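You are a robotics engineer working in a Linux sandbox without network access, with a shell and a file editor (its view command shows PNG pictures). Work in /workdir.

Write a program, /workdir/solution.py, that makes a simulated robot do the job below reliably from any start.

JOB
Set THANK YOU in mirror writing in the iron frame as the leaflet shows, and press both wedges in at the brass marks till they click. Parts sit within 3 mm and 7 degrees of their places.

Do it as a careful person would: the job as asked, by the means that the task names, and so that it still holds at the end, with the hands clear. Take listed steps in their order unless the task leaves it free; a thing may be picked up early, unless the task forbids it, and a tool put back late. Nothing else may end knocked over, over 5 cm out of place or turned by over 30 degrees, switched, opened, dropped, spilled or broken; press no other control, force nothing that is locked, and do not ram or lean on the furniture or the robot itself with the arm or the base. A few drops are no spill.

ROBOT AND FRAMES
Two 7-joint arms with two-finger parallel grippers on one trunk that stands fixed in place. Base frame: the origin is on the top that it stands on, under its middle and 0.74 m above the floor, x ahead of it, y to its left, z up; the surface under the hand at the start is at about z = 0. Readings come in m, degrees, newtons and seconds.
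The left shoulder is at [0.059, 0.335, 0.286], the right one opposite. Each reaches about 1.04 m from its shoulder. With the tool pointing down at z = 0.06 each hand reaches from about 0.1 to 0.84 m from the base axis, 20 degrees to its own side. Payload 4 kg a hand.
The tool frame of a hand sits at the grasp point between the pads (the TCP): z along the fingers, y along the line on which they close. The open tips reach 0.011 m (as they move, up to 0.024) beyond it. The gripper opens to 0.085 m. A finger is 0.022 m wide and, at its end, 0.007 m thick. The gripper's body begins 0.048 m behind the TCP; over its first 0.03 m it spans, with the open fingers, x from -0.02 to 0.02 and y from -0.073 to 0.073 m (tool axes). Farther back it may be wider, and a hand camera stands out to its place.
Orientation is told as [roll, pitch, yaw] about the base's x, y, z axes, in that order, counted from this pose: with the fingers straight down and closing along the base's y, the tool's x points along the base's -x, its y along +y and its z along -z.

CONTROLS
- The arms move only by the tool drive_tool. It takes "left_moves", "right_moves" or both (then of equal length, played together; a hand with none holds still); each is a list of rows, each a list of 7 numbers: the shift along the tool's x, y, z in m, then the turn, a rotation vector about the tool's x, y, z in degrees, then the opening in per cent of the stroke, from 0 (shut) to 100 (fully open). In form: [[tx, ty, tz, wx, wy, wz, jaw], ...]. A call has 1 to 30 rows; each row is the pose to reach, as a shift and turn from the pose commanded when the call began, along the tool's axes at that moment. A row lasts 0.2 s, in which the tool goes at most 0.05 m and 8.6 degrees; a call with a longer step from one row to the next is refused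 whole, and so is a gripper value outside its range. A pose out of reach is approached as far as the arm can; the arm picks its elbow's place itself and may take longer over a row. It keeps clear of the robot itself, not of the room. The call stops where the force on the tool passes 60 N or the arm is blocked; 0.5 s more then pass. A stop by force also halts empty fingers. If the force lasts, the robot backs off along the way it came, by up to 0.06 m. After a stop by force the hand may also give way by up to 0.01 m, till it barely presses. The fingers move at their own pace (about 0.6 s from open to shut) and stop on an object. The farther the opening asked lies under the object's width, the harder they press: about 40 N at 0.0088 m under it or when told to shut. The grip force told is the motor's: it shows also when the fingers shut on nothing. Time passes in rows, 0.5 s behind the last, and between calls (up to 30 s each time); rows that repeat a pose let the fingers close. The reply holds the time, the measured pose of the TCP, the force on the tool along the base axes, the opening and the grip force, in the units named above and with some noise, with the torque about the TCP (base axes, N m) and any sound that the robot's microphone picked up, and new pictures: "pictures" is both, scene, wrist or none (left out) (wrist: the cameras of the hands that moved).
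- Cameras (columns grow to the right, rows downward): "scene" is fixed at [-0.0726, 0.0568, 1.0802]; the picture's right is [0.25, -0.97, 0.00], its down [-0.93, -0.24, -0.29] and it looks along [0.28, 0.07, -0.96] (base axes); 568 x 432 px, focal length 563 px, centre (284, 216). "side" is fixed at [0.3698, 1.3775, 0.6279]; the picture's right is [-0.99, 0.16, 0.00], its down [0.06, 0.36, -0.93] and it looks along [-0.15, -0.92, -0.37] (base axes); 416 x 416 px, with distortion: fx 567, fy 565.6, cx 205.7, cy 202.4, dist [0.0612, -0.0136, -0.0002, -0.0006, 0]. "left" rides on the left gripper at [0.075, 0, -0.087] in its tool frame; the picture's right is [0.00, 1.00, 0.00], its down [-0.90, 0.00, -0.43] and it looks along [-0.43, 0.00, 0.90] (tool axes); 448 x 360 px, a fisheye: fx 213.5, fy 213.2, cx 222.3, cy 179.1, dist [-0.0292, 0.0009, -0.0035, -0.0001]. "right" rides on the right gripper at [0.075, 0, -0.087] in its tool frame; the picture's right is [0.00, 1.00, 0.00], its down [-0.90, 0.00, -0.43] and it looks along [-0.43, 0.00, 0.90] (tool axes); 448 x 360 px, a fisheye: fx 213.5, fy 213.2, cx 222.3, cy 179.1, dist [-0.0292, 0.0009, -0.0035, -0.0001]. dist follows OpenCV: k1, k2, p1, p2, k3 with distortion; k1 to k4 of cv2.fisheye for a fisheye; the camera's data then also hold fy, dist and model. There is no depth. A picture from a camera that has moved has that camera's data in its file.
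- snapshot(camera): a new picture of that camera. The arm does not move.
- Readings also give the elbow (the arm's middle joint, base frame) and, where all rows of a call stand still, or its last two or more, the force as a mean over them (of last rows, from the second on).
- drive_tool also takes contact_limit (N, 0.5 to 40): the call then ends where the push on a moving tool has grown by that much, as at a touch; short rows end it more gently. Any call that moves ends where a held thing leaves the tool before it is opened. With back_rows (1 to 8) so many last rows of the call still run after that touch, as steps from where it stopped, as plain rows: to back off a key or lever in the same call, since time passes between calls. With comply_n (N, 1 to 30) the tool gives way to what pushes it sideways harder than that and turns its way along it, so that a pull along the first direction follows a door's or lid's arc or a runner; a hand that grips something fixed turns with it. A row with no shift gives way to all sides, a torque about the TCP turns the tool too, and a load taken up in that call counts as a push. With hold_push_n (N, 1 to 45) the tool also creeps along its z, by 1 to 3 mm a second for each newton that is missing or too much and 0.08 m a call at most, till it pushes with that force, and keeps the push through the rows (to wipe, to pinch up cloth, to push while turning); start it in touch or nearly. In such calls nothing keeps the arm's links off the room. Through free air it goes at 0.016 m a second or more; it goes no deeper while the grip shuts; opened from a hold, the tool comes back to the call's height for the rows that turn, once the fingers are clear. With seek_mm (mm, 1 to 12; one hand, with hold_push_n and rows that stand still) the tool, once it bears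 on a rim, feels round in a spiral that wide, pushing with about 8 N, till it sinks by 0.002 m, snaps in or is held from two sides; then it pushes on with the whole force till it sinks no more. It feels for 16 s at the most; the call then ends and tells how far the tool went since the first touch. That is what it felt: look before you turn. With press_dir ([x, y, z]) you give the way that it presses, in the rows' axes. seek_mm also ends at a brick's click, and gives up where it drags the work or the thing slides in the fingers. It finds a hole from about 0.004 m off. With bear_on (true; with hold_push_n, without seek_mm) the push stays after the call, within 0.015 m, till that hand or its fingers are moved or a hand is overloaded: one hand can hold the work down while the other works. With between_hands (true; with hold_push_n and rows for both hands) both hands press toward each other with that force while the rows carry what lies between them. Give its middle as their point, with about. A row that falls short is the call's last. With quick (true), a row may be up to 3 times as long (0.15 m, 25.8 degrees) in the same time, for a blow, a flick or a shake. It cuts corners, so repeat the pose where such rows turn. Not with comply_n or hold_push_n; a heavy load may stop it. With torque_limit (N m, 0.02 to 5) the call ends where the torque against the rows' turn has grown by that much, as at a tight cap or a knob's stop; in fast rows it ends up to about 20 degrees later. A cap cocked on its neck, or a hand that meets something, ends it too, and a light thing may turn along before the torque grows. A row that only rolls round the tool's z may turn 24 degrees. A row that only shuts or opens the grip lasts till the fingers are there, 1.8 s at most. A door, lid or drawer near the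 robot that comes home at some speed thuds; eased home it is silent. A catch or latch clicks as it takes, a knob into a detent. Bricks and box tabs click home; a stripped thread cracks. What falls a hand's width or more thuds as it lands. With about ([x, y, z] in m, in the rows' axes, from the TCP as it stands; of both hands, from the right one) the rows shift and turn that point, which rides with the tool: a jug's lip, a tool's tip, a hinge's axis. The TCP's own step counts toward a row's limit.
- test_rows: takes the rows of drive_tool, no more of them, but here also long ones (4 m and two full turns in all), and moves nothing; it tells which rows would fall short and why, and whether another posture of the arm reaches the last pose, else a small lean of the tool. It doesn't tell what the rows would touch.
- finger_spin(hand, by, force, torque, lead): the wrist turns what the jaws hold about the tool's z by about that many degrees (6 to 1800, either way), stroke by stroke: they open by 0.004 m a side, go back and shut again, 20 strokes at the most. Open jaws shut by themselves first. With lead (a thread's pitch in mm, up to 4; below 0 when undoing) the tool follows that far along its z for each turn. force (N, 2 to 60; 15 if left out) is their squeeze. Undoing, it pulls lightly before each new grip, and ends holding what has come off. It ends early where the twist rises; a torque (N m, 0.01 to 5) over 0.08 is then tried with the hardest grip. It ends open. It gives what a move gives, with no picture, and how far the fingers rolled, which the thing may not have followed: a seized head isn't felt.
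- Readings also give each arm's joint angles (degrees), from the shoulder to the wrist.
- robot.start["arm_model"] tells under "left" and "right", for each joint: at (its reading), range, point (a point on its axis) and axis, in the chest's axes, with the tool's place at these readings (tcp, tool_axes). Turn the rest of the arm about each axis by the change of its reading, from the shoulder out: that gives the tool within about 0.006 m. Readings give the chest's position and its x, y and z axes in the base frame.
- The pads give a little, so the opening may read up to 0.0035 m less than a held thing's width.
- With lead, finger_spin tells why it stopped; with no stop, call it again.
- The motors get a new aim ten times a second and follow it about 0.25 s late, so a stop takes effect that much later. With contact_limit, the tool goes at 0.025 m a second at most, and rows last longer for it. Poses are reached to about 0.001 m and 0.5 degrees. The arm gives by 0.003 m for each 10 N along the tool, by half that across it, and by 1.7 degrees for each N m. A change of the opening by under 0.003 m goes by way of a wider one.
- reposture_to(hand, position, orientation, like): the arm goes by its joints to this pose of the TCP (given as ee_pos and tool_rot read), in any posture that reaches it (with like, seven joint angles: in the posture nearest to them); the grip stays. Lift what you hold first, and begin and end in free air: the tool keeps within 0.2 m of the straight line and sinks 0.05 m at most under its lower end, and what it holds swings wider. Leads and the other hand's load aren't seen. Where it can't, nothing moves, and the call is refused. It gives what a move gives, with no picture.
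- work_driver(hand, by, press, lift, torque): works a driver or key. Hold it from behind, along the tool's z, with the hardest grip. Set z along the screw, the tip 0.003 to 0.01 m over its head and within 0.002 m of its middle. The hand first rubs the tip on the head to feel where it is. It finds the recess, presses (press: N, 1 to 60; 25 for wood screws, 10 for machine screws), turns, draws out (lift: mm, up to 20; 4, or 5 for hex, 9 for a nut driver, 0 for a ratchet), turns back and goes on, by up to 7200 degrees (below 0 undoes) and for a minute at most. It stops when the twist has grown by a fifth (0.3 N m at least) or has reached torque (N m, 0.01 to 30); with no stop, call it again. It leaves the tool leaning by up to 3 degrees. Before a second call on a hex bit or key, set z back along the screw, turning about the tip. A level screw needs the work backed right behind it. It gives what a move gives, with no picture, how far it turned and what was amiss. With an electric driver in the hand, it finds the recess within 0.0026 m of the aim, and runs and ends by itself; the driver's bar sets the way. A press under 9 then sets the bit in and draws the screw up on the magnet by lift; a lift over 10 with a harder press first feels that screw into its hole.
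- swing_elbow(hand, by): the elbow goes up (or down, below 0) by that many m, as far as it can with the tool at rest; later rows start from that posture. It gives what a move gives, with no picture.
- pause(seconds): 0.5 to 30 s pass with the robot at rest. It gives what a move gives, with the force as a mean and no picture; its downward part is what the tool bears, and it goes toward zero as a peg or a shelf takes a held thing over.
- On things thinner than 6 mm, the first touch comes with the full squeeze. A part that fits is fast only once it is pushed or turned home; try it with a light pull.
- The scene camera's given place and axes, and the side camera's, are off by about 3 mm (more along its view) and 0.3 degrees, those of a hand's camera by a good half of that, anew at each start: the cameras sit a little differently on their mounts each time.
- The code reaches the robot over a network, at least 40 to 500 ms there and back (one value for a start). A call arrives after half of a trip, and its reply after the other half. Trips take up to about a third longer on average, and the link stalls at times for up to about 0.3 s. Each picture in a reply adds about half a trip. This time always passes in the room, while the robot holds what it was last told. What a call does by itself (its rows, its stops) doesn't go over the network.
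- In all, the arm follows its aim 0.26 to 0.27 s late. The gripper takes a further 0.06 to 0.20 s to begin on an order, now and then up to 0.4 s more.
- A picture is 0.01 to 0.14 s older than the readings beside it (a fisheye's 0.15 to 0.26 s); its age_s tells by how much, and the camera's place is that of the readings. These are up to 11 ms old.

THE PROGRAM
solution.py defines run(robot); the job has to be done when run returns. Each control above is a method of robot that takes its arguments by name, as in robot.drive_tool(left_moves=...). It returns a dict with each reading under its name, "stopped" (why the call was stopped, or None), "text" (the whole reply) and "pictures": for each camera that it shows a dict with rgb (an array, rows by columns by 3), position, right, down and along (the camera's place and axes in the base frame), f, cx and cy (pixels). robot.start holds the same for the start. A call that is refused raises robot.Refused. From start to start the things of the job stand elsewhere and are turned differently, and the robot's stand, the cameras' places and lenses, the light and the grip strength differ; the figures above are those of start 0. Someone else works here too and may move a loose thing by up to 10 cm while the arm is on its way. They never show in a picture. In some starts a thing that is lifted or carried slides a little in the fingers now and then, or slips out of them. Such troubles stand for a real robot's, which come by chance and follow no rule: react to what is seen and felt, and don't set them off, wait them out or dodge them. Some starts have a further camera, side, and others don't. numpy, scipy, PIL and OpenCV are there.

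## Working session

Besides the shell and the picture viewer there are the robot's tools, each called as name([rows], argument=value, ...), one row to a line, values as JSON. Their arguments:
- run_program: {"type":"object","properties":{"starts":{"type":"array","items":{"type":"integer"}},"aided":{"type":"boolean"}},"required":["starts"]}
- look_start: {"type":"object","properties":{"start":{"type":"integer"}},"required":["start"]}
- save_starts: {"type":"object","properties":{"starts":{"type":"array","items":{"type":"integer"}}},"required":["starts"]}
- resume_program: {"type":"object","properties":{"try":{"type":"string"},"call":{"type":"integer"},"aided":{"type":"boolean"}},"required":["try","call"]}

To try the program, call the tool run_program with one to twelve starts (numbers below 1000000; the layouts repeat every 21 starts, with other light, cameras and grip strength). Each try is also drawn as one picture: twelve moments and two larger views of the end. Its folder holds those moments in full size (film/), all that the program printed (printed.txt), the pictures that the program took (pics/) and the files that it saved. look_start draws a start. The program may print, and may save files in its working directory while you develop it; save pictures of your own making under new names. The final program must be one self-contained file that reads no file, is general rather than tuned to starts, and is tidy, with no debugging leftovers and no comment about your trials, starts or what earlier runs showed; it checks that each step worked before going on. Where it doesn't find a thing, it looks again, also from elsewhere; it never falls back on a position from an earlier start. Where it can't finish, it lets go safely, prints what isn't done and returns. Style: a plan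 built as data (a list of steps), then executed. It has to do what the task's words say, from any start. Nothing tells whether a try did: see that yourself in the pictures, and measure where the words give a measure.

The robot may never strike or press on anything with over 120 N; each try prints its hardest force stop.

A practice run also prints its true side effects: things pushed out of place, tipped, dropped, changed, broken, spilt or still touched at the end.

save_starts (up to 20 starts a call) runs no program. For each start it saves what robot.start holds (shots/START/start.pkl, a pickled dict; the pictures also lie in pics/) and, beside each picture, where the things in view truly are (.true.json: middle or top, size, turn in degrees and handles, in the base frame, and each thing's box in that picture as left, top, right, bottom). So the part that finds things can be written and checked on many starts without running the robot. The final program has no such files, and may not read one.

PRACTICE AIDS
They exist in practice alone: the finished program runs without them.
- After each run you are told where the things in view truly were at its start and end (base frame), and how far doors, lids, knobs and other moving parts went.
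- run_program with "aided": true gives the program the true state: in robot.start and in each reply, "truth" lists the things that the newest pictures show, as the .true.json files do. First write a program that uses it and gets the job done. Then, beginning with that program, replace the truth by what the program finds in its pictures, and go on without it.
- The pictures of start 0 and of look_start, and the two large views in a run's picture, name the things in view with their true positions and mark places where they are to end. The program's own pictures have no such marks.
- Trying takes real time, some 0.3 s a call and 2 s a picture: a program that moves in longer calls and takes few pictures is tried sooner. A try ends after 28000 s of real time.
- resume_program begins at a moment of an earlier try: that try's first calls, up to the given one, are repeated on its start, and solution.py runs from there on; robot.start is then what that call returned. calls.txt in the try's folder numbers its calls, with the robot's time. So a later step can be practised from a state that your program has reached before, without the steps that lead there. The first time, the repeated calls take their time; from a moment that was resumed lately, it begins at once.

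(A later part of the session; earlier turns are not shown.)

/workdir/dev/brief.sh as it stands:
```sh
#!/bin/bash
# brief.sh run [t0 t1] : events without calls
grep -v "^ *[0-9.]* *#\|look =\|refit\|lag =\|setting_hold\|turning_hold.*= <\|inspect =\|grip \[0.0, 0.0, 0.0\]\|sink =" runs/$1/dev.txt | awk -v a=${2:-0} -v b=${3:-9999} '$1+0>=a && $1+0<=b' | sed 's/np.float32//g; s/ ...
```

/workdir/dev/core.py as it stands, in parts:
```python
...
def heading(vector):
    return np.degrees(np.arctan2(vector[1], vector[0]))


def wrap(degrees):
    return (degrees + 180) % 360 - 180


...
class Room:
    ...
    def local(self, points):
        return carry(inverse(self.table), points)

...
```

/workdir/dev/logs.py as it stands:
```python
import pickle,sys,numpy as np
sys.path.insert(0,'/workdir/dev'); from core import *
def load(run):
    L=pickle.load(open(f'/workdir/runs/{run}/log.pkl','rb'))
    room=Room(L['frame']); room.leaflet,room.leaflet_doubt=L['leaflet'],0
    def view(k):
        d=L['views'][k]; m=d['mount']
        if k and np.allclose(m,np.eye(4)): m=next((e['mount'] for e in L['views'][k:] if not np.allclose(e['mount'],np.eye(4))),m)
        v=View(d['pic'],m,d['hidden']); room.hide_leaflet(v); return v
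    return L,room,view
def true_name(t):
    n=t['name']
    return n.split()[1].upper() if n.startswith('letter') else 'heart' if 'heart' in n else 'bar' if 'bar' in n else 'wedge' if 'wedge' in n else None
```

run_program(starts=[44,46,33,37,38,39,43,31,53,55], aided=true)

```text
start 44: the program ran to its end; ended at 1210 s after 619 calls; force stops 0; side effects: none; picture: runs/022_start44/film.png
truly, at the start (base frame, m): letter t block middle [0.385, 0.061, 0.01], turned 71.0 degrees; letter h block middle [0.432, -0.05, 0.021], turned -69.0 degrees; letter a block middle [0.216, -0.23, 0.012], turned 64.0 degrees; letter n block middle [0.463, -0.17, 0.021], turned 13.0 degrees; letter k block middle [0.167, -0.038, 0.021], turned 128.0 degrees; spacing bar middle [0.187, 0.12, 0.015], turned 0.0 degrees; heart block middle [0.61, -0.265, 0.021], turned 28.0 degrees; letter y block middle [0.192, -0.299, 0.012], turned -132.0 degrees; letter o block middle [0.305, 0.057, 0.021], turned 33.0 degrees; letter u block middle [0.245, 0.013, 0.021], turned 121.0 degrees; heart block middle [0.246, -0.18, 0.021], turned 113.0 degrees; spacing bar middle [0.289, -0.302, 0.007], turned 136.0 degrees; brass wedge middle [0.301, -0.037, 0.023], turned 111.0 degrees; brass wedge middle [0.44, -0.103, 0.023], turned 162.0 degrees; type setting leaflet middle [0.556, 0.05, 0.133], turned -45.0 degrees; letter r block middle [0.473, -0.356, 0.021], turned -45.0 degrees
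truly, at the end (base frame, m): letter t block middle [0.398, -0.146, 0.026], turned -45.0 degrees; letter h block middle [0.383, -0.131, 0.026], turned 135.0 degrees; letter a block middle [0.367, -0.115, 0.026], turned -45.0 degrees; letter n block middle [0.351, -0.099, 0.026], turned -45.0 degrees; letter k block middle [0.336, -0.084, 0.026], turned -45.0 degrees; spacing bar middle [0.328, -0.154, 0.021], turned 135.0 degrees; heart block middle [0.371, -0.172, 0.026], turned -45.0 degrees; letter y block middle [0.356, -0.156, 0.026], turned -45.0 degrees; letter o block middle [0.34, -0.14, 0.026], turned -45.0 degrees; letter u block middle [0.325, -0.125, 0.026], turned -45.0 degrees; heart block middle [0.309, -0.11, 0.026], turned -45.0 degrees; spacing bar middle [0.354, -0.128, 0.021], turned -45.0 degrees; brass wedge middle [0.3, -0.142, 0.028], turned -45.0 degrees; brass wedge middle [0.339, -0.182, 0.028], turned -45.0 degrees
743 Y at 21, -7 mm: the block has slipped out of the fingers
real 1866 views 97

start 46: the program ran to its end; ended at 1431 s after 838 calls; force stops 0; side effects: none; picture: runs/022_start46/film.png
truly, at the start (base frame, m): letter t block middle [0.202, -0.177, 0.013], turned 107.0 degrees; letter h block middle [0.275, -0.251, 0.011], turned 31.0 degrees; letter a block middle [0.385, -0.367, 0.012], turned 45.0 degrees; letter n block middle [0.492, -0.184, 0.021], turned -105.0 degrees; letter k block middle [0.126, -0.011, 0.021], turned -10.0 degrees; spacing bar middle [0.063, -0.089, 0.007], turned 36.0 degrees; heart block middle [0.199, -0.233, 0.012], turned -60.0 degrees; letter y block middle [0.228, -0.283, 0.012], turned -170.0 degrees; letter o block middle [0.26, -0.088, 0.021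], turned 160.0 degrees; letter u block middle [0.172, -0.137, 0.013], turned 148.0 degrees; heart block middle [0.43, -0.31, 0.021], turned 171.0 degrees; spacing bar middle [0.6, -0.268, 0.016], turned -94.0 degrees; brass wedge middle [0.325, 0.006, 0.023], turned -129.0 degrees; brass wedge middle [0.397, -0.073, 0.023], turned -10.0 degrees; type setting leaflet middle [0.552, 0.036, 0.133], turned -47.0 degrees; letter r block middle [0.473, -0.356, 0.021], turned -45.0 degrees
truly, at the end (base frame, m): letter t block middle [0.398, -0.146, 0.026], turned -45.0 degrees; letter h block middle [0.383, -0.131, 0.026], turned -45.0 degrees; letter a block middle [0.367, -0.115, 0.026], turned -45.0 degrees; letter n block middle [0.351, -0.099, 0.026], turned 135.0 degrees; letter k block middle [0.335, -0.084, 0.026], turned -45.0 degrees; spacing bar middle [0.328, -0.155, 0.021], turned 135.0 degrees; heart block middle [0.309, -0.11, 0.026], turned -45.0 degrees; letter y block middle [0.355, -0.156, 0.026], turned -45.0 degrees; letter o block middle [0.339, -0.14, 0.026], turned 135.0 degrees; letter u block middle [0.324, -0.125, 0.026], turned -45.0 degrees; heart block middle [0.371, -0.172, 0.026], turned -45.0 degrees; spacing bar middle [0.353, -0.128, 0.021], turned -45.0 degrees; brass wedge middle [0.339, -0.182, 0.028], turned 135.0 degrees; brass wedge middle [0.299, -0.142, 0.028], turned 135.0 degrees
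76 K at -44, 30 mm: the right hand did not get to its goal (it fell short)
405 A at 0, 30 mm: the block has slipped out of the fingers
407 A at 0, 30 mm: the left hand did not get to its goal (stopped in row 1 (left hand): the held thing left the tool; the commanded pose is now the measured one)
676 A at 0, 30 mm: no A is to be found
867 bar at 0, 11 mm: the fingers shut to 0 mm on the bar
1134 bar at 0, -26 mm: the fingers shut to 0 mm on the bar
1246 bar at 0, -26 mm: the bar has moved
real 2234 views 159

start 33: the program ran to its end; ended at 1006 s after 440 calls; force stops 0; side effects: none; picture: runs/022_start33/film.png
truly, at the start (base frame, m): letter t block middle [0.237, 0.008, 0.021], turned 74.0 degrees; letter h block middle [0.288, 0.047, 0.021], turned 79.0 degrees; letter a block middle [0.442, -0.196, 0.021], turned 133.0 degrees; letter n block middle [0.46, -0.124, 0.021], turned -134.0 degrees; letter k block middle [0.152, -0.262, 0.012], turned -44.0 degrees; spacing bar middle [0.234, 0.094, 0.016], turned -163.0 degrees; heart block middle [0.523, -0.201, 0.021], turned -58.0 degrees; letter y block middle [0.4, -0.324, 0.021], turned -142.0 degrees; letter o block middle [0.135, -0.105, 0.011], turned -57.0 degrees; letter u block middle [0.272, -0.291, 0.012], turned -133.0 degrees; heart block middle [0.203, -0.181, 0.011], turned -175.0 degrees; spacing bar middle [0.588, -0.323, 0.012], turned -120.0 degrees; brass wedge middle [0.337, -0.003, 0.023], turned 31.0 degrees; brass wedge middle [0.486, -0.081, 0.023], turned -78.0 degrees; type setting leaflet middle [0.554, 0.05, 0.133], turned -43.0 degrees; letter r block middle [0.473, -0.356, 0.021], turned -45.0 degrees
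truly, at the end (base frame, m): letter t block middle [0.237, 0.008, 0.021], turned 74.0 degrees; letter h block middle [0.288, 0.047, 0.021], turned 79.0 degrees; letter a block middle [0.442, -0.196, 0.021], turned 133.0 degrees; letter n block middle [0.46, -0.124, 0.021], turned -134.0 degrees; letter k block middle [0.454, -0.447, 0.013], turned 89.0 degrees; spacing bar middle [0.234, 0.094, 0.016], turned -163.0 degrees; heart block middle [0.523, -0.201, 0.021], turned -58.0 degrees; letter y block middle [0.4, -0.324, 0.021], turned -142.0 degrees; letter o block middle [0.458, -0.265, 0.022], turned -75.0 degrees; letter u block middle [0.272, -0.291, 0.012], turned -133.0 degrees; heart block middle [0.558, -0.251, 0.021], turned -90.0 degrees; spacing bar middle [0.588, -0.323, 0.012], turned -120.0 degrees; brass wedge middle [0.337, -0.003, 0.023], turned 31.0 degrees; brass wedge middle [0.486, -0.081, 0.023], turned -78.0 degrees; letter r block middle [0.473, -0.356, 0.021], turned -45.0 degrees; iron type frame middle [0.346, -0.137, 0.017], turned -45.0 degrees
202 K at -44, 30 mm: the block looks different from near by
248 K at -44, 30 mm: the K met something on its way down
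286 K at -44, 30 mm: the block has slipped out of the fingers
378 K at -44, 30 mm: the block is not as it was seen
444 K at -44, 30 mm: the block is not as it was seen
493 K at -44, 30 mm: the block is not as it was seen
975 K at -44, 30 mm: the K does not come upright
1006 K at -44, 30 mm: the block has moved
^^^^^^^^^^^^^^^^^^^^^^^^^^^^^^^^
  File "/workdir/dev/trace_.py", line 114, in say
    if count[0]>=CFG.get('troubles',10) and 'not done' not in str(a[0]): raise Guard('troubles')
                                                                         ^^^^^^^^^^^^^^^^^^^^^^^
trace_.Guard: troubles

real 1426 views 109

start 37: the program ran to its end; ended at 846 s after 490 calls; force stops 0; side effects: none; picture: runs/022_start37/film.png
truly, at the start (base frame, m): letter t block middle [0.209, -0.08, 0.021], turned -92.0 degrees; letter h block middle [0.215, -0.255, 0.012], turned 68.0 degrees; letter a block middle [0.429, -0.203, 0.021], turned 59.0 degrees; letter n block middle [0.252, -0.203, 0.018], turned 166.0 degrees; letter k block middle [0.287, -0.305, 0.012], turned -127.0 degrees; spacing bar middle [0.113, -0.112, 0.007], turned -62.0 degrees; heart block middle [0.469, -0.172, 0.021], turned -74.0 degrees; letter y block middle [0.399, -0.003, 0.021], turned 110.0 degrees; letter o block middle [0.329, 0.04, 0.021], turned 66.0 degrees; letter u block middle [0.283, 0.068, 0.021], turned -46.0 degrees; heart block middle [0.291, -0.371, 0.012], turned 166.0 degrees; spacing bar middle [0.632, -0.2, 0.007], turned 140.0 degrees; brass wedge middle [0.346, 0.001, 0.023], turned 175.0 degrees; brass wedge middle [0.436, -0.048, 0.023], turned 75.0 degrees; type setting leaflet middle [0.54, 0.058, 0.133], turned -45.0 degrees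; letter r block middle [0.473, -0.356, 0.021], turned -45.0 degrees
truly, at the end (base frame, m): letter t block middle [0.398, -0.146, 0.026], turned -45.0 degrees; letter h block middle [0.383, -0.132, 0.026], turned -45.0 degrees; letter a block middle [0.367, -0.115, 0.026], turned -45.0 degrees; letter n block middle [0.351, -0.1, 0.026], turned 135.0 degrees; letter k block middle [0.335, -0.084, 0.026], turned -45.0 degrees; spacing bar middle [0.353, -0.128, 0.021], turned -45.0 degrees; heart block middle [0.309, -0.11, 0.026], turned -45.0 degrees; letter y block middle [0.356, -0.156, 0.026], turned -45.0 degrees; letter o block middle [0.34, -0.141, 0.026], turned -45.0 degrees; letter u block middle [0.324, -0.125, 0.026], turned -45.0 degrees; heart block middle [0.371, -0.172, 0.026], turned -45.0 degrees; spacing bar middle [0.327, -0.155, 0.021], turned -45.0 degrees; brass wedge middle [0.339, -0.182, 0.028], turned 135.0 degrees; brass wedge middle [0.299, -0.143, 0.028], turned -45.0 degrees
real 1329 views 84

start 38: the program ran to its end; ended at 1112 s after 585 calls; force stops 0; side effects: none; picture: runs/022_start38/film.png
truly, at the start (base frame, m): letter t block middle [0.253, -0.078, 0.021], turned -112.0 degrees; letter h block middle [0.209, 0.117, 0.021], turned 2.0 degrees; letter a block middle [0.293, -0.297, 0.012], turned -84.0 degrees; letter n block middle [0.362, -0.3, 0.021], turned -120.0 degrees; letter k block middle [0.261, 0.002, 0.021], turned 70.0 degrees; spacing bar middle [0.297, 0.069, 0.016], turned -61.0 degrees; heart block middle [0.315, -0.234, 0.021], turned -15.0 degrees; letter y block middle [0.361, 0.009, 0.021], turned -10.0 degrees; letter o block middle [0.149, 0.103, 0.015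], turned 109.0 degrees; letter u block middle [0.181, -0.26, 0.012], turned -154.0 degrees; heart block middle [0.18, -0.189, 0.012], turned -105.0 degrees; spacing bar middle [0.593, -0.196, 0.016], turned 124.0 degrees; brass wedge middle [0.298, -0.036, 0.023], turned 137.0 degrees; brass wedge middle [0.471, -0.033, 0.005], turned -48.0 degrees; type setting leaflet middle [0.54, 0.058, 0.133], turned -45.0 degrees; letter r block middle [0.473, -0.356, 0.021], turned -45.0 degrees
truly, at the end (base frame, m): letter t block middle [0.398, -0.146, 0.026], turned -45.0 degrees; letter h block middle [0.383, -0.131, 0.026], turned -45.0 degrees; letter a block middle [0.367, -0.115, 0.026], turned -45.0 degrees; letter n block middle [0.351, -0.099, 0.026], turned -45.0 degrees; letter k block middle [0.335, -0.084, 0.026], turned -45.0 degrees; spacing bar middle [0.353, -0.127, 0.021], turned 135.0 degrees; heart block middle [0.308, -0.11, 0.026], turned -45.0 degrees; letter y block middle [0.354, -0.156, 0.026], turned -45.0 degrees; letter o block middle [0.337, -0.142, 0.026], turned -45.0 degrees; letter u block middle [0.323, -0.126, 0.026], turned -45.0 degrees; heart block middle [0.367, -0.175, 0.026], turned -45.0 degrees; spacing bar middle [0.592, -0.196, 0.016], turned 124.0 degrees; brass wedge middle [0.298, -0.036, 0.023], turned 137.0 degrees; brass wedge middle [0.471, -0.033, 0.005], turned -48.0 degrees; iron type frame middle [0.346, -0.136, 0.017], turned -45.0 degrees; type board middle [0.36, -0.122, 0.009], turned -45.0 degrees
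692 heart at 44, -7 mm: the heart is not in its place
799 heart at 44, -7 mm: the heart is not in its place
841 heart at 44, -7 mm: the fingers shut to 0 mm on the block
902 Y at 21, -7 mm: the Y has been knocked out of its place
914 Y at 21, -7 mm: the block is not as it was seen
942 Y at 21, -7 mm: the Y met something on its way down
983 Y at 21, -7 mm: the block is not as it was seen
1112 heart at 44, -7 mm: the heart is not in its place
^^^^^^^^^^^^^^^^^^^^^^^^^^^^^^^^
  File "/workdir/dev/trace_.py", line 114, in say
    if count[0]>=CFG.get('troubles',10) and 'not done' not in str(a[0]): raise Guard('troubles')
                                                                         ^^^^^^^^^^^^^^^^^^^^^^^
trace_.Guard: troubles

real 1749 views 105

start 39: the program ran to its end; ended at 862 s after 535 calls; force stops 0; side effects: none; picture: runs/022_start39/film.png
truly, at the start (base frame, m): letter t block middle [0.442, -0.032, 0.021], turned -134.0 degrees; letter h block middle [0.184, -0.153, 0.011], turned -99.0 degrees; letter a block middle [0.558, -0.403, 0.012], turned 164.0 degrees; letter n block middle [0.388, -0.264, 0.021], turned 123.0 degrees; letter k block middle [0.183, -0.204, 0.012], turned 105.0 degrees; spacing bar middle [0.133, 0.1, 0.012], turned 77.0 degrees; heart block middle [0.298, -0.314, 0.012], turned -125.0 degrees; letter y block middle [0.215, -0.268, 0.012], turned 19.0 degrees; letter o block middle [0.244, -0.225, 0.012], turned -132.0 degrees; letter u block middle [0.198, 0.006, 0.021], turned 64.0 degrees; heart block middle [0.362, 0.026, 0.021], turned -89.0 degrees; spacing bar middle [0.552, -0.192, 0.016], turned 101.0 degrees; brass wedge middle [0.397, 0.006, 0.023], turned -101.0 degrees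; brass wedge middle [0.485, -0.106, 0.023], turned -22.0 degrees; type setting leaflet middle [0.552, 0.059, 0.133], turned -44.0 degrees; type board middle [0.36, -0.122, 0.009], turned -45.0 degrees
truly, at the end (base frame, m): letter t block middle [0.398, -0.146, 0.026], turned -45.0 degrees; letter h block middle [0.383, -0.132, 0.026], turned -45.0 degrees; letter a block middle [0.367, -0.115, 0.026], turned -45.0 degrees; letter n block middle [0.351, -0.1, 0.026], turned -45.0 degrees; letter k block middle [0.336, -0.084, 0.026], turned -45.0 degrees; spacing bar middle [0.328, -0.154, 0.021], turned 135.0 degrees; heart block middle [0.371, -0.172, 0.026], turned -45.0 degrees; letter y block middle [0.355, -0.156, 0.026], turned -45.0 degrees; letter o block middle [0.339, -0.14, 0.026], turned -45.0 degrees; letter u block middle [0.324, -0.125, 0.026], turned -45.0 degrees; heart block middle [0.309, -0.11, 0.026], turned -45.0 degrees; spacing bar middle [0.353, -0.128, 0.021], turned -45.0 degrees; brass wedge middle [0.339, -0.182, 0.028], turned 135.0 degrees; brass wedge middle [0.299, -0.142, 0.028], turned 135.0 degrees
486 U at -23, -7 mm: the block has slipped out of the fingers
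real 1396 views 92

start 43: the program ran to its end; ended at 874 s after 488 calls; force stops 0; side effects: none; picture: runs/022_start43/film.png
truly, at the start (base frame, m): letter t block middle [0.475, -0.122, 0.021], turned -158.0 degrees; letter h block middle [0.128, 0.05, 0.021], turned -167.0 degrees; letter a block middle [0.289, -0.272, 0.012], turned -23.0 degrees; letter n block middle [0.361, -0.256, 0.021], turned 49.0 degrees; letter k block middle [0.419, -0.304, 0.021], turned -164.0 degrees; spacing bar middle [0.255, 0.095, 0.016], turned -166.0 degrees; heart block middle [0.58, -0.179, 0.021], turned 150.0 degrees; letter y block middle [0.291, 0.014, 0.021], turned -83.0 degrees; letter o block middle [0.373, 0.038, 0.021], turned 156.0 degrees; letter u block middle [0.438, 0.014, 0.013], turned 120.0 degrees; heart block middle [0.49, -0.433, 0.011], turned -174.0 degrees; spacing bar middle [0.498, -0.215, 0.016], turned 119.0 degrees; brass wedge middle [0.378, -0.038, 0.023], turned 139.0 degrees; brass wedge middle [0.436, -0.101, 0.023], turned 20.0 degrees; type setting leaflet middle [0.557, 0.054, 0.133], turned -45.0 degrees; letter r block middle [0.473, -0.356, 0.021], turned -45.0 degrees
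truly, at the end (base frame, m): letter t block middle [0.398, -0.146, 0.026], turned -45.0 degrees; letter h block middle [0.383, -0.131, 0.026], turned 135.0 degrees; letter a block middle [0.367, -0.115, 0.026], turned -45.0 degrees; letter n block middle [0.351, -0.099, 0.026], turned -45.0 degrees; letter k block middle [0.336, -0.084, 0.026], turned -45.0 degrees; spacing bar middle [0.327, -0.154, 0.021], turned -45.0 degrees; heart block middle [0.309, -0.109, 0.026], turned -45.0 degrees; letter y block middle [0.355, -0.156, 0.026], turned -45.0 degrees; letter o block middle [0.34, -0.14, 0.026], turned 135.0 degrees; letter u block middle [0.324, -0.125, 0.026], turned -45.0 degrees; heart block middle [0.371, -0.171, 0.026], turned -45.0 degrees; spacing bar middle [0.353, -0.127, 0.021], turned -45.0 degrees; brass wedge middle [0.339, -0.182, 0.028], turned -45.0 degrees; brass wedge middle [0.3, -0.142, 0.028], turned -45.0 degrees
753 wedge at -28, -37 mm: the wedge looks different from near by
real 1479 views 86

start 31: the program ran to its end; ended at 961 s after 382 calls; force stops 0; side effects: none; picture: runs/022_start31/film.png
truly, at the start (base frame, m): letter t block middle [0.165, 0.088, 0.021], turned -158.0 degrees; letter h block middle [0.393, 0.011, 0.021], turned -177.0 degrees; letter a block middle [0.298, -0.345, 0.012], turned 164.0 degrees; letter n block middle [0.595, -0.334, 0.011], turned 100.0 degrees; letter k block middle [0.196, -0.172, 0.011], turned -122.0 degrees; spacing bar middle [0.276, -0.045, 0.016], turned -104.0 degrees; heart block middle [0.157, -0.197, 0.012], turned 11.0 degrees; letter y block middle [0.419, -0.417, 0.012], turned 6.0 degrees; letter o block middle [0.276, -0.188,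 0.021], turned -170.0 degrees; letter u block middle [0.106, -0.263, 0.012], turned 129.0 degrees; heart block middle [0.524, -0.115, 0.021], turned 1.0 degrees; spacing bar middle [0.518, -0.237, 0.016], turned 129.0 degrees; brass wedge middle [0.492, -0.055, 0.005], turned -39.0 degrees; brass wedge middle [0.503, -0.171, 0.023], turned -14.0 degrees; type setting leaflet middle [0.554, 0.043, 0.133], turned -46.0 degrees; letter r block middle [0.473, -0.356, 0.021], turned -45.0 degrees
truly, at the end (base frame, m): letter t block middle [0.165, 0.088, 0.021], turned -158.0 degrees; letter h block middle [0.393, 0.011, 0.021], turned -177.0 degrees; letter a block middle [0.298, -0.345, 0.012], turned 164.0 degrees; letter n block middle [0.351, -0.106, 0.026], turned 152.0 degrees; letter k block middle [0.419, -0.237, 0.021], turned -119.0 degrees; spacing bar middle [0.276, -0.045, 0.016], turned -104.0 degrees; heart block middle [0.157, -0.197, 0.012], turned 11.0 degrees; letter y block middle [0.419, -0.417, 0.012], turned 6.0 degrees; letter o block middle [0.276, -0.188, 0.021], turned -170.0 degrees; letter u block middle [0.106, -0.263, 0.012], turned 129.0 degrees; heart block middle [0.524, -0.115, 0.021], turned 1.0 degrees; spacing bar middle [0.518, -0.237, 0.016], turned 129.0 degrees; brass wedge middle [0.492, -0.055, 0.005], turned -39.0 degrees; brass wedge middle [0.504, -0.171, 0.023], turned -14.0 degrees; iron type frame middle [0.346, -0.136, 0.017], turned -45.0 degrees; type board middle [0.36, -0.122, 0.009], turned -45.0 degrees
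354 K at -44, 30 mm: the block has slipped out of the fingers
394 K at -44, 30 mm: the block has moved
606 A at 0, 30 mm: the block has moved
618 K at -44, 30 mm: the K has been knocked out of its place
745 K at -44, 30 mm: the block has moved
862 K at -44, 30 mm: the wedge is not as it was seen
925 K at -44, 30 mm: the wedge is not as it was seen
960 K at -44, 30 mm: the wedge is not as it was seen
^^^^^^^^^^^^^^^^^^^^^^^^^^^^^^^^
  File "/workdir/dev/trace_.py", line 114, in say
    if count[0]>=CFG.get('troubles',10) and 'not done' not in str(a[0]): raise Guard('troubles')
                                                                         ^^^^^^^^^^^^^^^^^^^^^^^
trace_.Guard: troubles

real 1434 views 96

start 53: the program ran to its end; ended at 1027 s after 544 calls; force stops 0; side effects: none; picture: runs/022_start53/film.png
truly, at the start (base frame, m): letter t block middle [0.198, 0.174, 0.021], turned 84.0 degrees; letter h block middle [0.43, 0.333, 0.021], turned 37.0 degrees; letter a block middle [0.439, -0.117, 0.021], turned -54.0 degrees; letter n block middle [0.337, -0.204, 0.011], turned -105.0 degrees; letter k block middle [0.288, 0.406, 0.018], turned -44.0 degrees; spacing bar middle [0.355, 0.25, 0.016], turned -33.0 degrees; heart block middle [0.374, 0.014, 0.021], turned -101.0 degrees; letter y block middle [0.177, 0.229, 0.016], turned -124.0 degrees; letter o block middle [0.442, 0.036, 0.021], turned -57.0 degrees; letter u block middle [0.225, 0.234, 0.021], turned -2.0 degrees; heart block middle [0.104, 0.178, 0.012], turned 21.0 degrees; spacing bar middle [0.138, 0.01, 0.007], turned 102.0 degrees; brass wedge middle [0.413, 0.139, 0.023], turned -90.0 degrees; brass wedge middle [0.407, -0.037, 0.023], turned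 -19.0 degrees; type setting leaflet middle [0.573, 0.109, 0.133], turned -90.0 degrees; iron type frame middle [0.298, 0.109, 0.017], turned -90.0 degrees
truly, at the end (base frame, m): letter t block middle [0.328, 0.065, 0.026], turned -90.0 degrees; letter h block middle [0.328, 0.086, 0.026], turned -90.0 degrees; letter a block middle [0.328, 0.109, 0.026], turned -90.0 degrees; letter n block middle [0.328, 0.132, 0.026], turned -90.0 degrees; letter k block middle [0.328, 0.154, 0.026], turned -90.0 degrees; spacing bar middle [0.309, 0.11, 0.021], turned 90.0 degrees; heart block middle [0.291, 0.154, 0.026], turned -90.0 degrees; letter y block middle [0.291, 0.089, 0.026], turned -90.0 degrees; letter o block middle [0.291, 0.111, 0.026], turned 90.0 degrees; letter u block middle [0.291, 0.132, 0.026], turned -90.0 degrees; heart block middle [0.291, 0.066, 0.026], turned -90.0 degrees; spacing bar middle [0.271, 0.109, 0.021], turned -90.0 degrees; brass wedge middle [0.261, 0.082, 0.028], turned 90.0 degrees; brass wedge middle [0.261, 0.138, 0.028], turned 89.0 degrees
173 K at -44, 30 mm: the block is not as it was seen
real 1560 views 90

start 55: the program ran to its end; ended at 980 s after 594 calls; force stops 0; side effects: none; picture: runs/022_start55/film.png
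truly, at the start (base frame, m): letter t block middle [0.132, -0.167, 0.012], turned -135.0 degrees; letter h block middle [0.139, 0.094, 0.012], turned -115.0 degrees; letter a block middle [0.404, -0.234, 0.021], turned -28.0 degrees; letter n block middle [0.573, -0.412, 0.012], turned -51.0 degrees; letter k block middle [0.211, 0.052, 0.021], turned 87.0 degrees; spacing bar middle [0.25, -0.017, 0.016], turned -175.0 degrees; heart block middle [0.488, -0.247, 0.021], turned 5.0 degrees; letter y block middle [0.53, -0.382, 0.016], turned -134.0 degrees; letter o block middle [0.295, -0.256, 0.016], turned 176.0 degrees; letter u block middle [0.077, -0.129, 0.012], turned 1.0 degrees; heart block middle [0.222, -0.247, 0.012], turned -9.0 degrees; spacing bar middle [0.404, -0.378, 0.013], turned 52.0 degrees; brass wedge middle [0.385, 0.057, 0.017], turned 45.0 degrees; brass wedge middle [0.474, -0.091, 0.023], turned -104.0 degrees; type setting leaflet middle [0.54, 0.058, 0.133], turned -45.0 degrees; letter r block middle [0.473, -0.356, 0.021], turned -45.0 degrees
truly, at the end (base frame, m): letter t block middle [0.398, -0.146, 0.026], turned -45.0 degrees; letter h block middle [0.383, -0.132, 0.026], turned -45.0 degrees; letter a block middle [0.367, -0.116, 0.026], turned -45.0 degrees; letter n block middle [0.351, -0.1, 0.026], turned 135.0 degrees; letter k block middle [0.335, -0.084, 0.026], turned -45.0 degrees; spacing bar middle [0.353, -0.128, 0.021], turned -45.0 degrees; heart block middle [0.371, -0.172, 0.026], turned -45.0 degrees; letter y block middle [0.355, -0.156, 0.026], turned -45.0 degrees; letter o block middle [0.339, -0.141, 0.026], turned 135.0 degrees; letter u block middle [0.324, -0.125, 0.026], turned -45.0 degrees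; heart block middle [0.309, -0.11, 0.026], turned -45.0 degrees; spacing bar middle [0.327, -0.155, 0.021], turned 135.0 degrees; brass wedge middle [0.339, -0.183, 0.028], turned -45.0 degrees; brass wedge middle [0.299, -0.143, 0.028], turned 135.0 degrees
232 H at 23, 30 mm: the fingers shut to 0 mm on the block
240 H at 23, 30 mm: the block is not as it was seen
real 1528 views 98
```

```bash
cd /workdir
cat > dev/tr.py <<'E'
"""tr.py run t0 t1 : how the true things moved between the views"""
import sys; sys.path.insert(0,'/workdir/dev')
from logs import *
L,room,view=load(sys.argv[1]); t0,t1=map(float,sys.argv[2:4]); seen=[]
for k,d in enumerate(L['views']):
    out=[]
    for t in d['truth'] or []:
        n=true_name(t) or ('frame' if 'frame' in t['name'] else None)
        if not n: continue
        s=(n,np.round(room.local(np.array(t['centre']))*1e3).astype(int).tolist(),round(wrap(t['yaw']-heading(room.table[:,0]))),t.get('tilt'))
        same=[o for o in seen if o[0]==n and np.abs(np.subtract(o[1],s[1])).max()<2 and abs(wrap(o[2]-s[2]))<3]
        if not same:
            if n not in('heart','bar','wedge'): seen=[o for o in seen if o[0]!=n]
            seen.append(s); out.append(f'{n}{s[1]} y{s[2]} t{s[3]}'.replace(', ',','))
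    if out and d['t'] and t0<=d['t']<=t1: print(f"v{k} {d['t']:.0f}:",'; '.join(out))
E
dev/brief.sh 022_start33 100 1010 | grep -v "locate\|carry_out\|recover\|park" | cut -c1-165 | head -110; python dev/tr.py 022_start33 100 1010
```

```text
 123.0   discover = [<O [-68.8, -136.0, 11.5] yaw158.5 t180 m0.29 l1.15> <N [81.0, 93.5, 20.5] yaw-88.3 t0 m0.40 l0.11> <O [-170.4, -131.4, 11.5] yaw1
 123.0 > inspect <K [-48.3, -230.0, 11.5] yaw0.4 t0 m0.43 l0.16>
 156.1   read block thorough [17, 18] <K [-47.0, -231.0, 11.5] yaw1.0 t0 m0.16 l2.84>
 156.1 > take <K [-47.0, -231.0, 11.5] yaw1.0 t0 m0.16 l2.84> <left w23 g6 a[0.0, -0.5, -0.87] p[0.0, 10.0, 18.0] ->[-15.0, -185.0, 11.5]>
 173.0 > put_down [-15.0, -185.0, 11.5]
 188.3   let_go = <K [-14.9, -185.6, 11.7] yaw15.0 t0 m0.00 l0.00>
 191.3   read block  [21] <K [-15.2, -185.8, 11.5] yaw16.3 t0 m0.18 l2.37>
 191.3 > take <K [-15.2, -185.8, 11.5] yaw16.3 t0 m0.18 l2.37> <left w25 g6 a[0.0, 0.0, -1.0] p[4.0, 0.0, 26.0] ->[-43.9, 29.7, 25.5]>
 202.3   read block  [21, 22] <K [-14.9, -185.1, 11.5] yaw16.6 t0 m0.30 l1.00>
 202.3 !! K at -44, 30 mm: the block looks different from near by
 204.8 > inspect <K [-14.9, -185.1, 11.5] yaw16.6 t0 m0.30 l1.00>
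 216.5   read block thorough [23, 24] <K [-15.3, -184.5, 11.5] yaw15.6 t0 m0.16 l2.03>
 216.5 > take <K [-15.3, -184.5, 11.5] yaw15.6 t0 m0.16 l2.03> <left w25 g6 a[0.0, 0.0, -1.0] p[4.0, 0.0, 26.0] ->[-43.9, 29.7, 25.5]>
 242.9   grip [-2.5, 0.0, 7.8] [0.0, 0.6, 0.0]
 248.0 !! K at -44, 30 mm: the K met something on its way down
 251.3 > put_down [-135.0, -50.0, 20.5]
 266.7   let_go = <K [-133.9, -49.7, 16.3] yaw29.9 t0 m0.00 l0.00>
 269.8   read block  [28] <K [-131.9, -48.6, 20.5] yaw29.5 t0 m0.11 l2.37>
 269.8 > take <K [-131.9, -48.6, 20.5] yaw29.5 t0 m0.11 l2.37> <left w25 g6 a[0.0, 0.0, -1.0] p[4.0, 0.0, 26.0] ->[-43.9, 29.7, 25.5]>
 273.6   read block  [28, 29] <K [-131.8, -48.6, 20.5] yaw29.7 t0 m0.12 l2.29>
 286.3 !! K at -44, 30 mm: the block has slipped out of the fingers
 289.2 > search [-40.8, 31.3, 89.5]
 292.8   discover = [<O [-83.0, -13.0, 20.5] yaw19.9 t180 m0.05 l7.40> <N [72.6, 83.7, 20.5] yaw91.7 t0 m0.09 l0.63> <O [28.8, 109.6, 20.5] yaw88.2 t1
 292.8 > inspect <O [-83.0, -13.0, 20.5] yaw19.9 t180 m0.05 l7.40>
 305.3   read block thorough [31, 32] <heart [-82.7, -14.0, 20.0] yaw0.0 t90 m0.05 l0.07>
 315.3   read block thorough [31, 32, 33] <heart [-82.7, -13.8, 20.0] yaw0.0 t90 m0.06 l0.14>
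 321.0   read block thorough [31, 32, 33, 34] <heart [-82.7, -13.8, 20.0] yaw0.0 t90 m0.06 l0.14>
 327.4   read block thorough [31, 32, 33, 34, 35] <heart [-82.7, -13.8, 20.0] yaw0.0 t90 m0.06 l0.15>
 327.4 > inspect <O [28.8, 109.6, 20.5] yaw88.2 t180 m0.14 l1.70>
 343.7   read block thorough [36, 37] <E [32.7, 113.0, 19.0] yaw0.0 t90 m0.44 l0.21>
 359.1   read block thorough [36, 37, 38] <T [32.0, 113.5, 19.0] yaw0.0 t90 m0.52 l0.10>
 370.0   read block thorough [36, 37, 38, 39] <E [32.1, 111.5, 7.6] yaw93.2 t156 lean m0.62 l0.06>
 370.0 > search [28.8, 109.6, 20.5]
 378.5   discover = [<O [33.0, 111.3, 20.5] yaw88.7 t180 m0.35 l0.04>]
 378.5 !! K at -44, 30 mm: the block is not as it was seen
 380.9 > inspect <O [113.4, 21.7, 20.5] yaw-179.8 t180 m0.65 l0.12>
 392.5   read block thorough [41, 42] <A [112.4, 20.7, 20.5] yaw178.4 t0 m0.09 l2.06>
 392.5 > inspect <O [33.0, 111.3, 20.5] yaw88.7 t180 m0.35 l0.04>
 408.7   read block thorough [43, 44] <T [31.1, 114.7, 19.0] yaw0.0 t90 m0.42 l0.13>
 419.1   read block thorough [43, 44, 45] <E [31.5, 116.2, 19.0] yaw0.0 t90 m0.45 l0.14>
 427.2   read block thorough [43, 44, 45, 46] <T [30.9, 116.3, 19.0] yaw0.0 t90 m0.49 l0.18>
 436.0   read block thorough [43, 44, 45, 46, 47] <T [30.9, 116.3, 19.0] yaw0.0 t90 m0.49 l0.18>
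 436.0 > search [33.0, 111.3, 20.5]
 444.0   discover = [<wedge [61.1, 132.4, 23.0] yaw146.6 t0 m0.14 l0.13>]
 444.0 !! K at -44, 30 mm: the block is not as it was seen
 446.6 > inspect <N [81.0, 93.5, 20.5] yaw-88.3 t0 m0.40 l0.11>
 456.2   read block thorough [49, 50] <N [73.5, 84.2, 21.1] yaw90.3 t7 lean m0.24 l0.14>
 464.0   read block thorough [49, 50, 51] <N [74.3, 85.1, 20.5] yaw91.0 t0 m0.12 l0.98>
 464.0 > inspect <O [-68.8, -136.0, 11.5] yaw158.5 t180 m0.29 l1.15>
 479.7   read block thorough [52, 53] <heart [-67.7, -137.3, 11.0] yaw0.0 t90 m0.06 l1.91>
 479.7 > inspect <O [66.9, 144.6, 20.5] yaw152.5 t180 m0.66 l0.28>
 488.0 > search [66.9, 144.6, 20.5]
 492.7   discover = []
 492.7 !! K at -44, 30 mm: the block is not as it was seen
 494.9 > inspect <U [56.2, -166.5, 11.5] yaw-88.6 t0 m0.39 l0.37>
 506.7   read block thorough [56, 57] <U [58.8, -166.8, 11.5] yaw-88.3 t0 m0.12 l2.59>
 506.7 > inspect <O [-180.5, 21.4, 20.5] yaw48.3 t180 m0.55 l0.34>
 524.3   read block thorough [58, 59] <T [-177.2, 20.2, 20.5] yaw118.3 t0 m0.09 l2.80>
 524.3 > inspect <heart [169.9, 71.9, 20.5] yaw2.8 t0 m0.48 l0.11>
 548.4   read block thorough [60, 61] <heart [173.0, 72.8, 20.5] yaw-13.4 t0 m0.08 l1.58>
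 548.4 > inspect <O [-167.9, 81.5, 20.5] yaw133.4 t180 m0.65 l0.02>
 563.4   read block thorough [62, 63] <H [-169.0, 83.9, 20.5] yaw123.4 t0 m0.30 l0.48>
 571.7   read block thorough [62, 63, 64] <H [-168.8, 84.0, 20.5] yaw123.8 t0 m0.31 l0.49>
 580.9   read block thorough [62, 63, 64, 65] <H [-168.9, 84.0, 20.5] yaw123.9 t0 m0.32 l0.54>
 588.7   read block thorough [62, 63, 64, 65, 66] <H [-168.9, 84.0, 20.5] yaw123.9 t0 m0.32 l0.54>
 588.7 > inspect <O [176.2, -97.5, 20.5] yaw87.4 t180 m0.54 l0.29>
 603.7   read block thorough [67, 68] <Y [172.1, -101.6, 20.5] yaw-96.6 t0 m0.13 l0.85>
 603.7 > inspect <O [-170.4, -131.4, 11.5] yaw169.5 t180 m0.21 l2.09>
 622.3   read block thorough [69, 70] <A [-171.4, -131.5, 11.5] yaw168.4 t180 m0.09 l0.11>
 632.6   read block thorough [69, 70, 71] <A [-171.4, -131.5, 11.5] yaw168.0 t180 m0.08 l0.13>
 640.6   read block thorough [69, 70, 71, 72] <Y [-171.5, -131.4, 11.5] yaw167.8 t180 m0.07 l0.15>
 650.1   read block thorough [69, 70, 71, 72, 73] <Y [-171.5, -131.4, 11.5] yaw167.8 t180 m0.07 l0.15>
 650.1 > inspect <O [-243.4, -12.7, 20.5] yaw-179.5 t180 m0.56 l0.03>
 662.1   read block thorough [74, 75] <E [-243.0, -9.7, 20.5] yaw0.9 t0 m0.29 l0.63>
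 662.1 > inspect <O [246.1, -65.4, 20.5] yaw177.1 t180 m0.53 l0.03>
 678.3   read block thorough [76, 77] <R [246.6, -70.4, 20.5] yaw7.0 t0 m0.35 l0.10>
 687.3   read block thorough [76, 77, 78] <R [246.5, -70.7, 20.5] yaw3.4 t0 m0.33 l0.16>
 695.2   read block thorough [76, 77, 78, 79] <R [246.8, -71.1, 20.5] yaw2.3 t0 m0.33 l0.15>
 704.4   read block thorough [76, 77, 78, 79, 80] <R [246.8, -70.9, 20.5] yaw3.0 t0 m0.30 l0.20>
 704.4 > take <heart [-82.7, -13.8, 20.0] yaw0.0 t90 m0.06 l0.15> <right w25 g6 a[-0.97, 0.0, 0.26] p[21.0, 0.0, -14.0] ->[-120.0, -5.0, 20.0]>
 727.1 > put_down [-120.0, -5.0, 20.0]
 732.1   grip [0.0, 0.0, -11.2] [0.0, 1.5, 0.0]
 740.1   let_go = <heart [-120.2, -5.8, 30.4] yaw-44.3 t90 m0.00 l0.00>
 743.3   read block  [83] <O [-118.0, -2.9, 20.5] yaw51.0 t180 m0.10 l2.74>
 743.3 > inspect <heart [-120.2, -5.8, 30.4] yaw-44.3 t90 m0.00 l0.00>
 758.7   read block thorough [84, 85] <A [-119.8, -4.6, 20.5] yaw47.3 t180 m0.05 l0.69>
 758.7 > take <A [-119.8, -4.6, 20.5] yaw47.3 t180 m0.05 l0.69> <right w23 g6 a[0.0, 0.5, 0.87] p[0.0, -11.0, -19.0] ->[300.0, -155.0, 12.5]>
 782.7 > put_down [300.0, -155.0, 12.5]
 790.4   grip [-2.6, 0.0, -1.2] [0.0, -14.9, -0.0]
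 799.5   let_go = <A [300.1, -155.1, 21.6] yaw30.0 t90 m0.00 l0.00>
 802.7   read block  [88] <O [302.6, -159.0, 11.5] yaw44.8 t180 m0.02 l20.08>
 802.7 > inspect <A [300.1, -155.1, 21.6] yaw30.0 t90 m0.00 l0.00>
 817.0   read block thorough [89, 90] <A [296.9, -149.8, 11.5] yaw-136.1 t180 m0.03 l1.41>
 817.0 > take <heart [-67.7, -137.3, 11.0] yaw0.0 t90 m0.06 l1.91> <right w25 g6 a[-0.97, 0.0, 0.26] p[22.0, 0.0, -2.0] ->[-120.0, -5.0, 20.0]>
 839.5 > put_down [-120.0, -5.0, 20.0]
 845.0   grip [0.4, -0.0, -7.8] [-0.0, -0.6, -0.0]
 853.3   let_go = <heart [-120.2, -5.2, 27.6] yaw-67.2 t90 m0.00 l0.00>
 856.3   read block  [93] <O [-120.1, -5.4, 20.5] yaw-6.0 t180 m0.09 l4.10>
 856.3 > inspect <heart [-120.2, -5.2, 27.6] yaw-67.2 t90 m0.00 l0.00>
 870.7   read block thorough [94, 95] <heart [-120.9, -6.2, 20.0] yaw0.0 t90 m0.09 l0.00>
 879.8   read block thorough [94, 95, 96] <heart [-121.0, -6.0, 20.0] yaw0.0 t90 m0.10 l0.26>
 885.3   read block thorough [94, 95, 96, 97] <heart [-121.0, -6.0, 20.0] yaw0.0 t90 m0.10 l0.26>
 891.8   read block thorough [94, 95, 96, 97, 98] <heart [-121.0, -6.2, 20.0] yaw16.8 t90 m0.10 l0.21>
 891.8 > take <heart [-121.0, -6.2, 20.0] yaw16.8 t90 m0.10 l0.21> <right w25 g6 a[-0.87, 0.0, -0.5] p[18.0, 0.0, 15.0] ->[240.0, 55.0, 20.5]>
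 913.7 > put_down [240.0, 55.0, 20.5]
 921.0   grip [3.8, 0.0, -14.2] [-0.0, 0.9, -0.0]
 929.5   let_go = <heart [240.5, 56.0, 29.1] yaw-44.8 t0 m0.00 l0.00>
 932.7   read block  [101] <heart [238.8, 57.3, 20.5] yaw-44.9 t0 m0.09 l1.52>
 932.7 > take <Y [-171.5, -131.4, 11.5] yaw167.8 t180 m0.07 l0.15> <right w23 g6 a[0.0, -0.5, 0.87] p[0.0, 15.0, -17.0] ->[180.0, -20.0, 21.5]>
 955.2 > put_down [180.0, -20.0, 21.5]
v20 178: K[-16,-184,57] y16 t1
v21 191: K[-15,-184,12] y16 t0
v26 243: K[-44,30,62] y0 t2
v27 256: K[-133,-49,70] y30 t1
v28 270: K[-133,-49,21] y30 t0
v30 293: K[-83,-14,20] y-160 t90
v82 732: K[-120,-5,66] y-145 t91
v83 743: K[-119,-4,20] y-140 t90
v87 790: K[300,-153,61] y121 t90
v88 803: K[298,-149,13] y134 t90
v92 845: heart[-124,-5,65] y87 t90
v93 856: heart[-121,-5,20] y-23 t90
v100 921: heart[239,55,67] y-45 t0
v101 933: heart[234,63,21] y-45 t0
v103 962: O[180,-20,66] y-30 t90
v104 975: O[173,-17,22] y-30 t90
```

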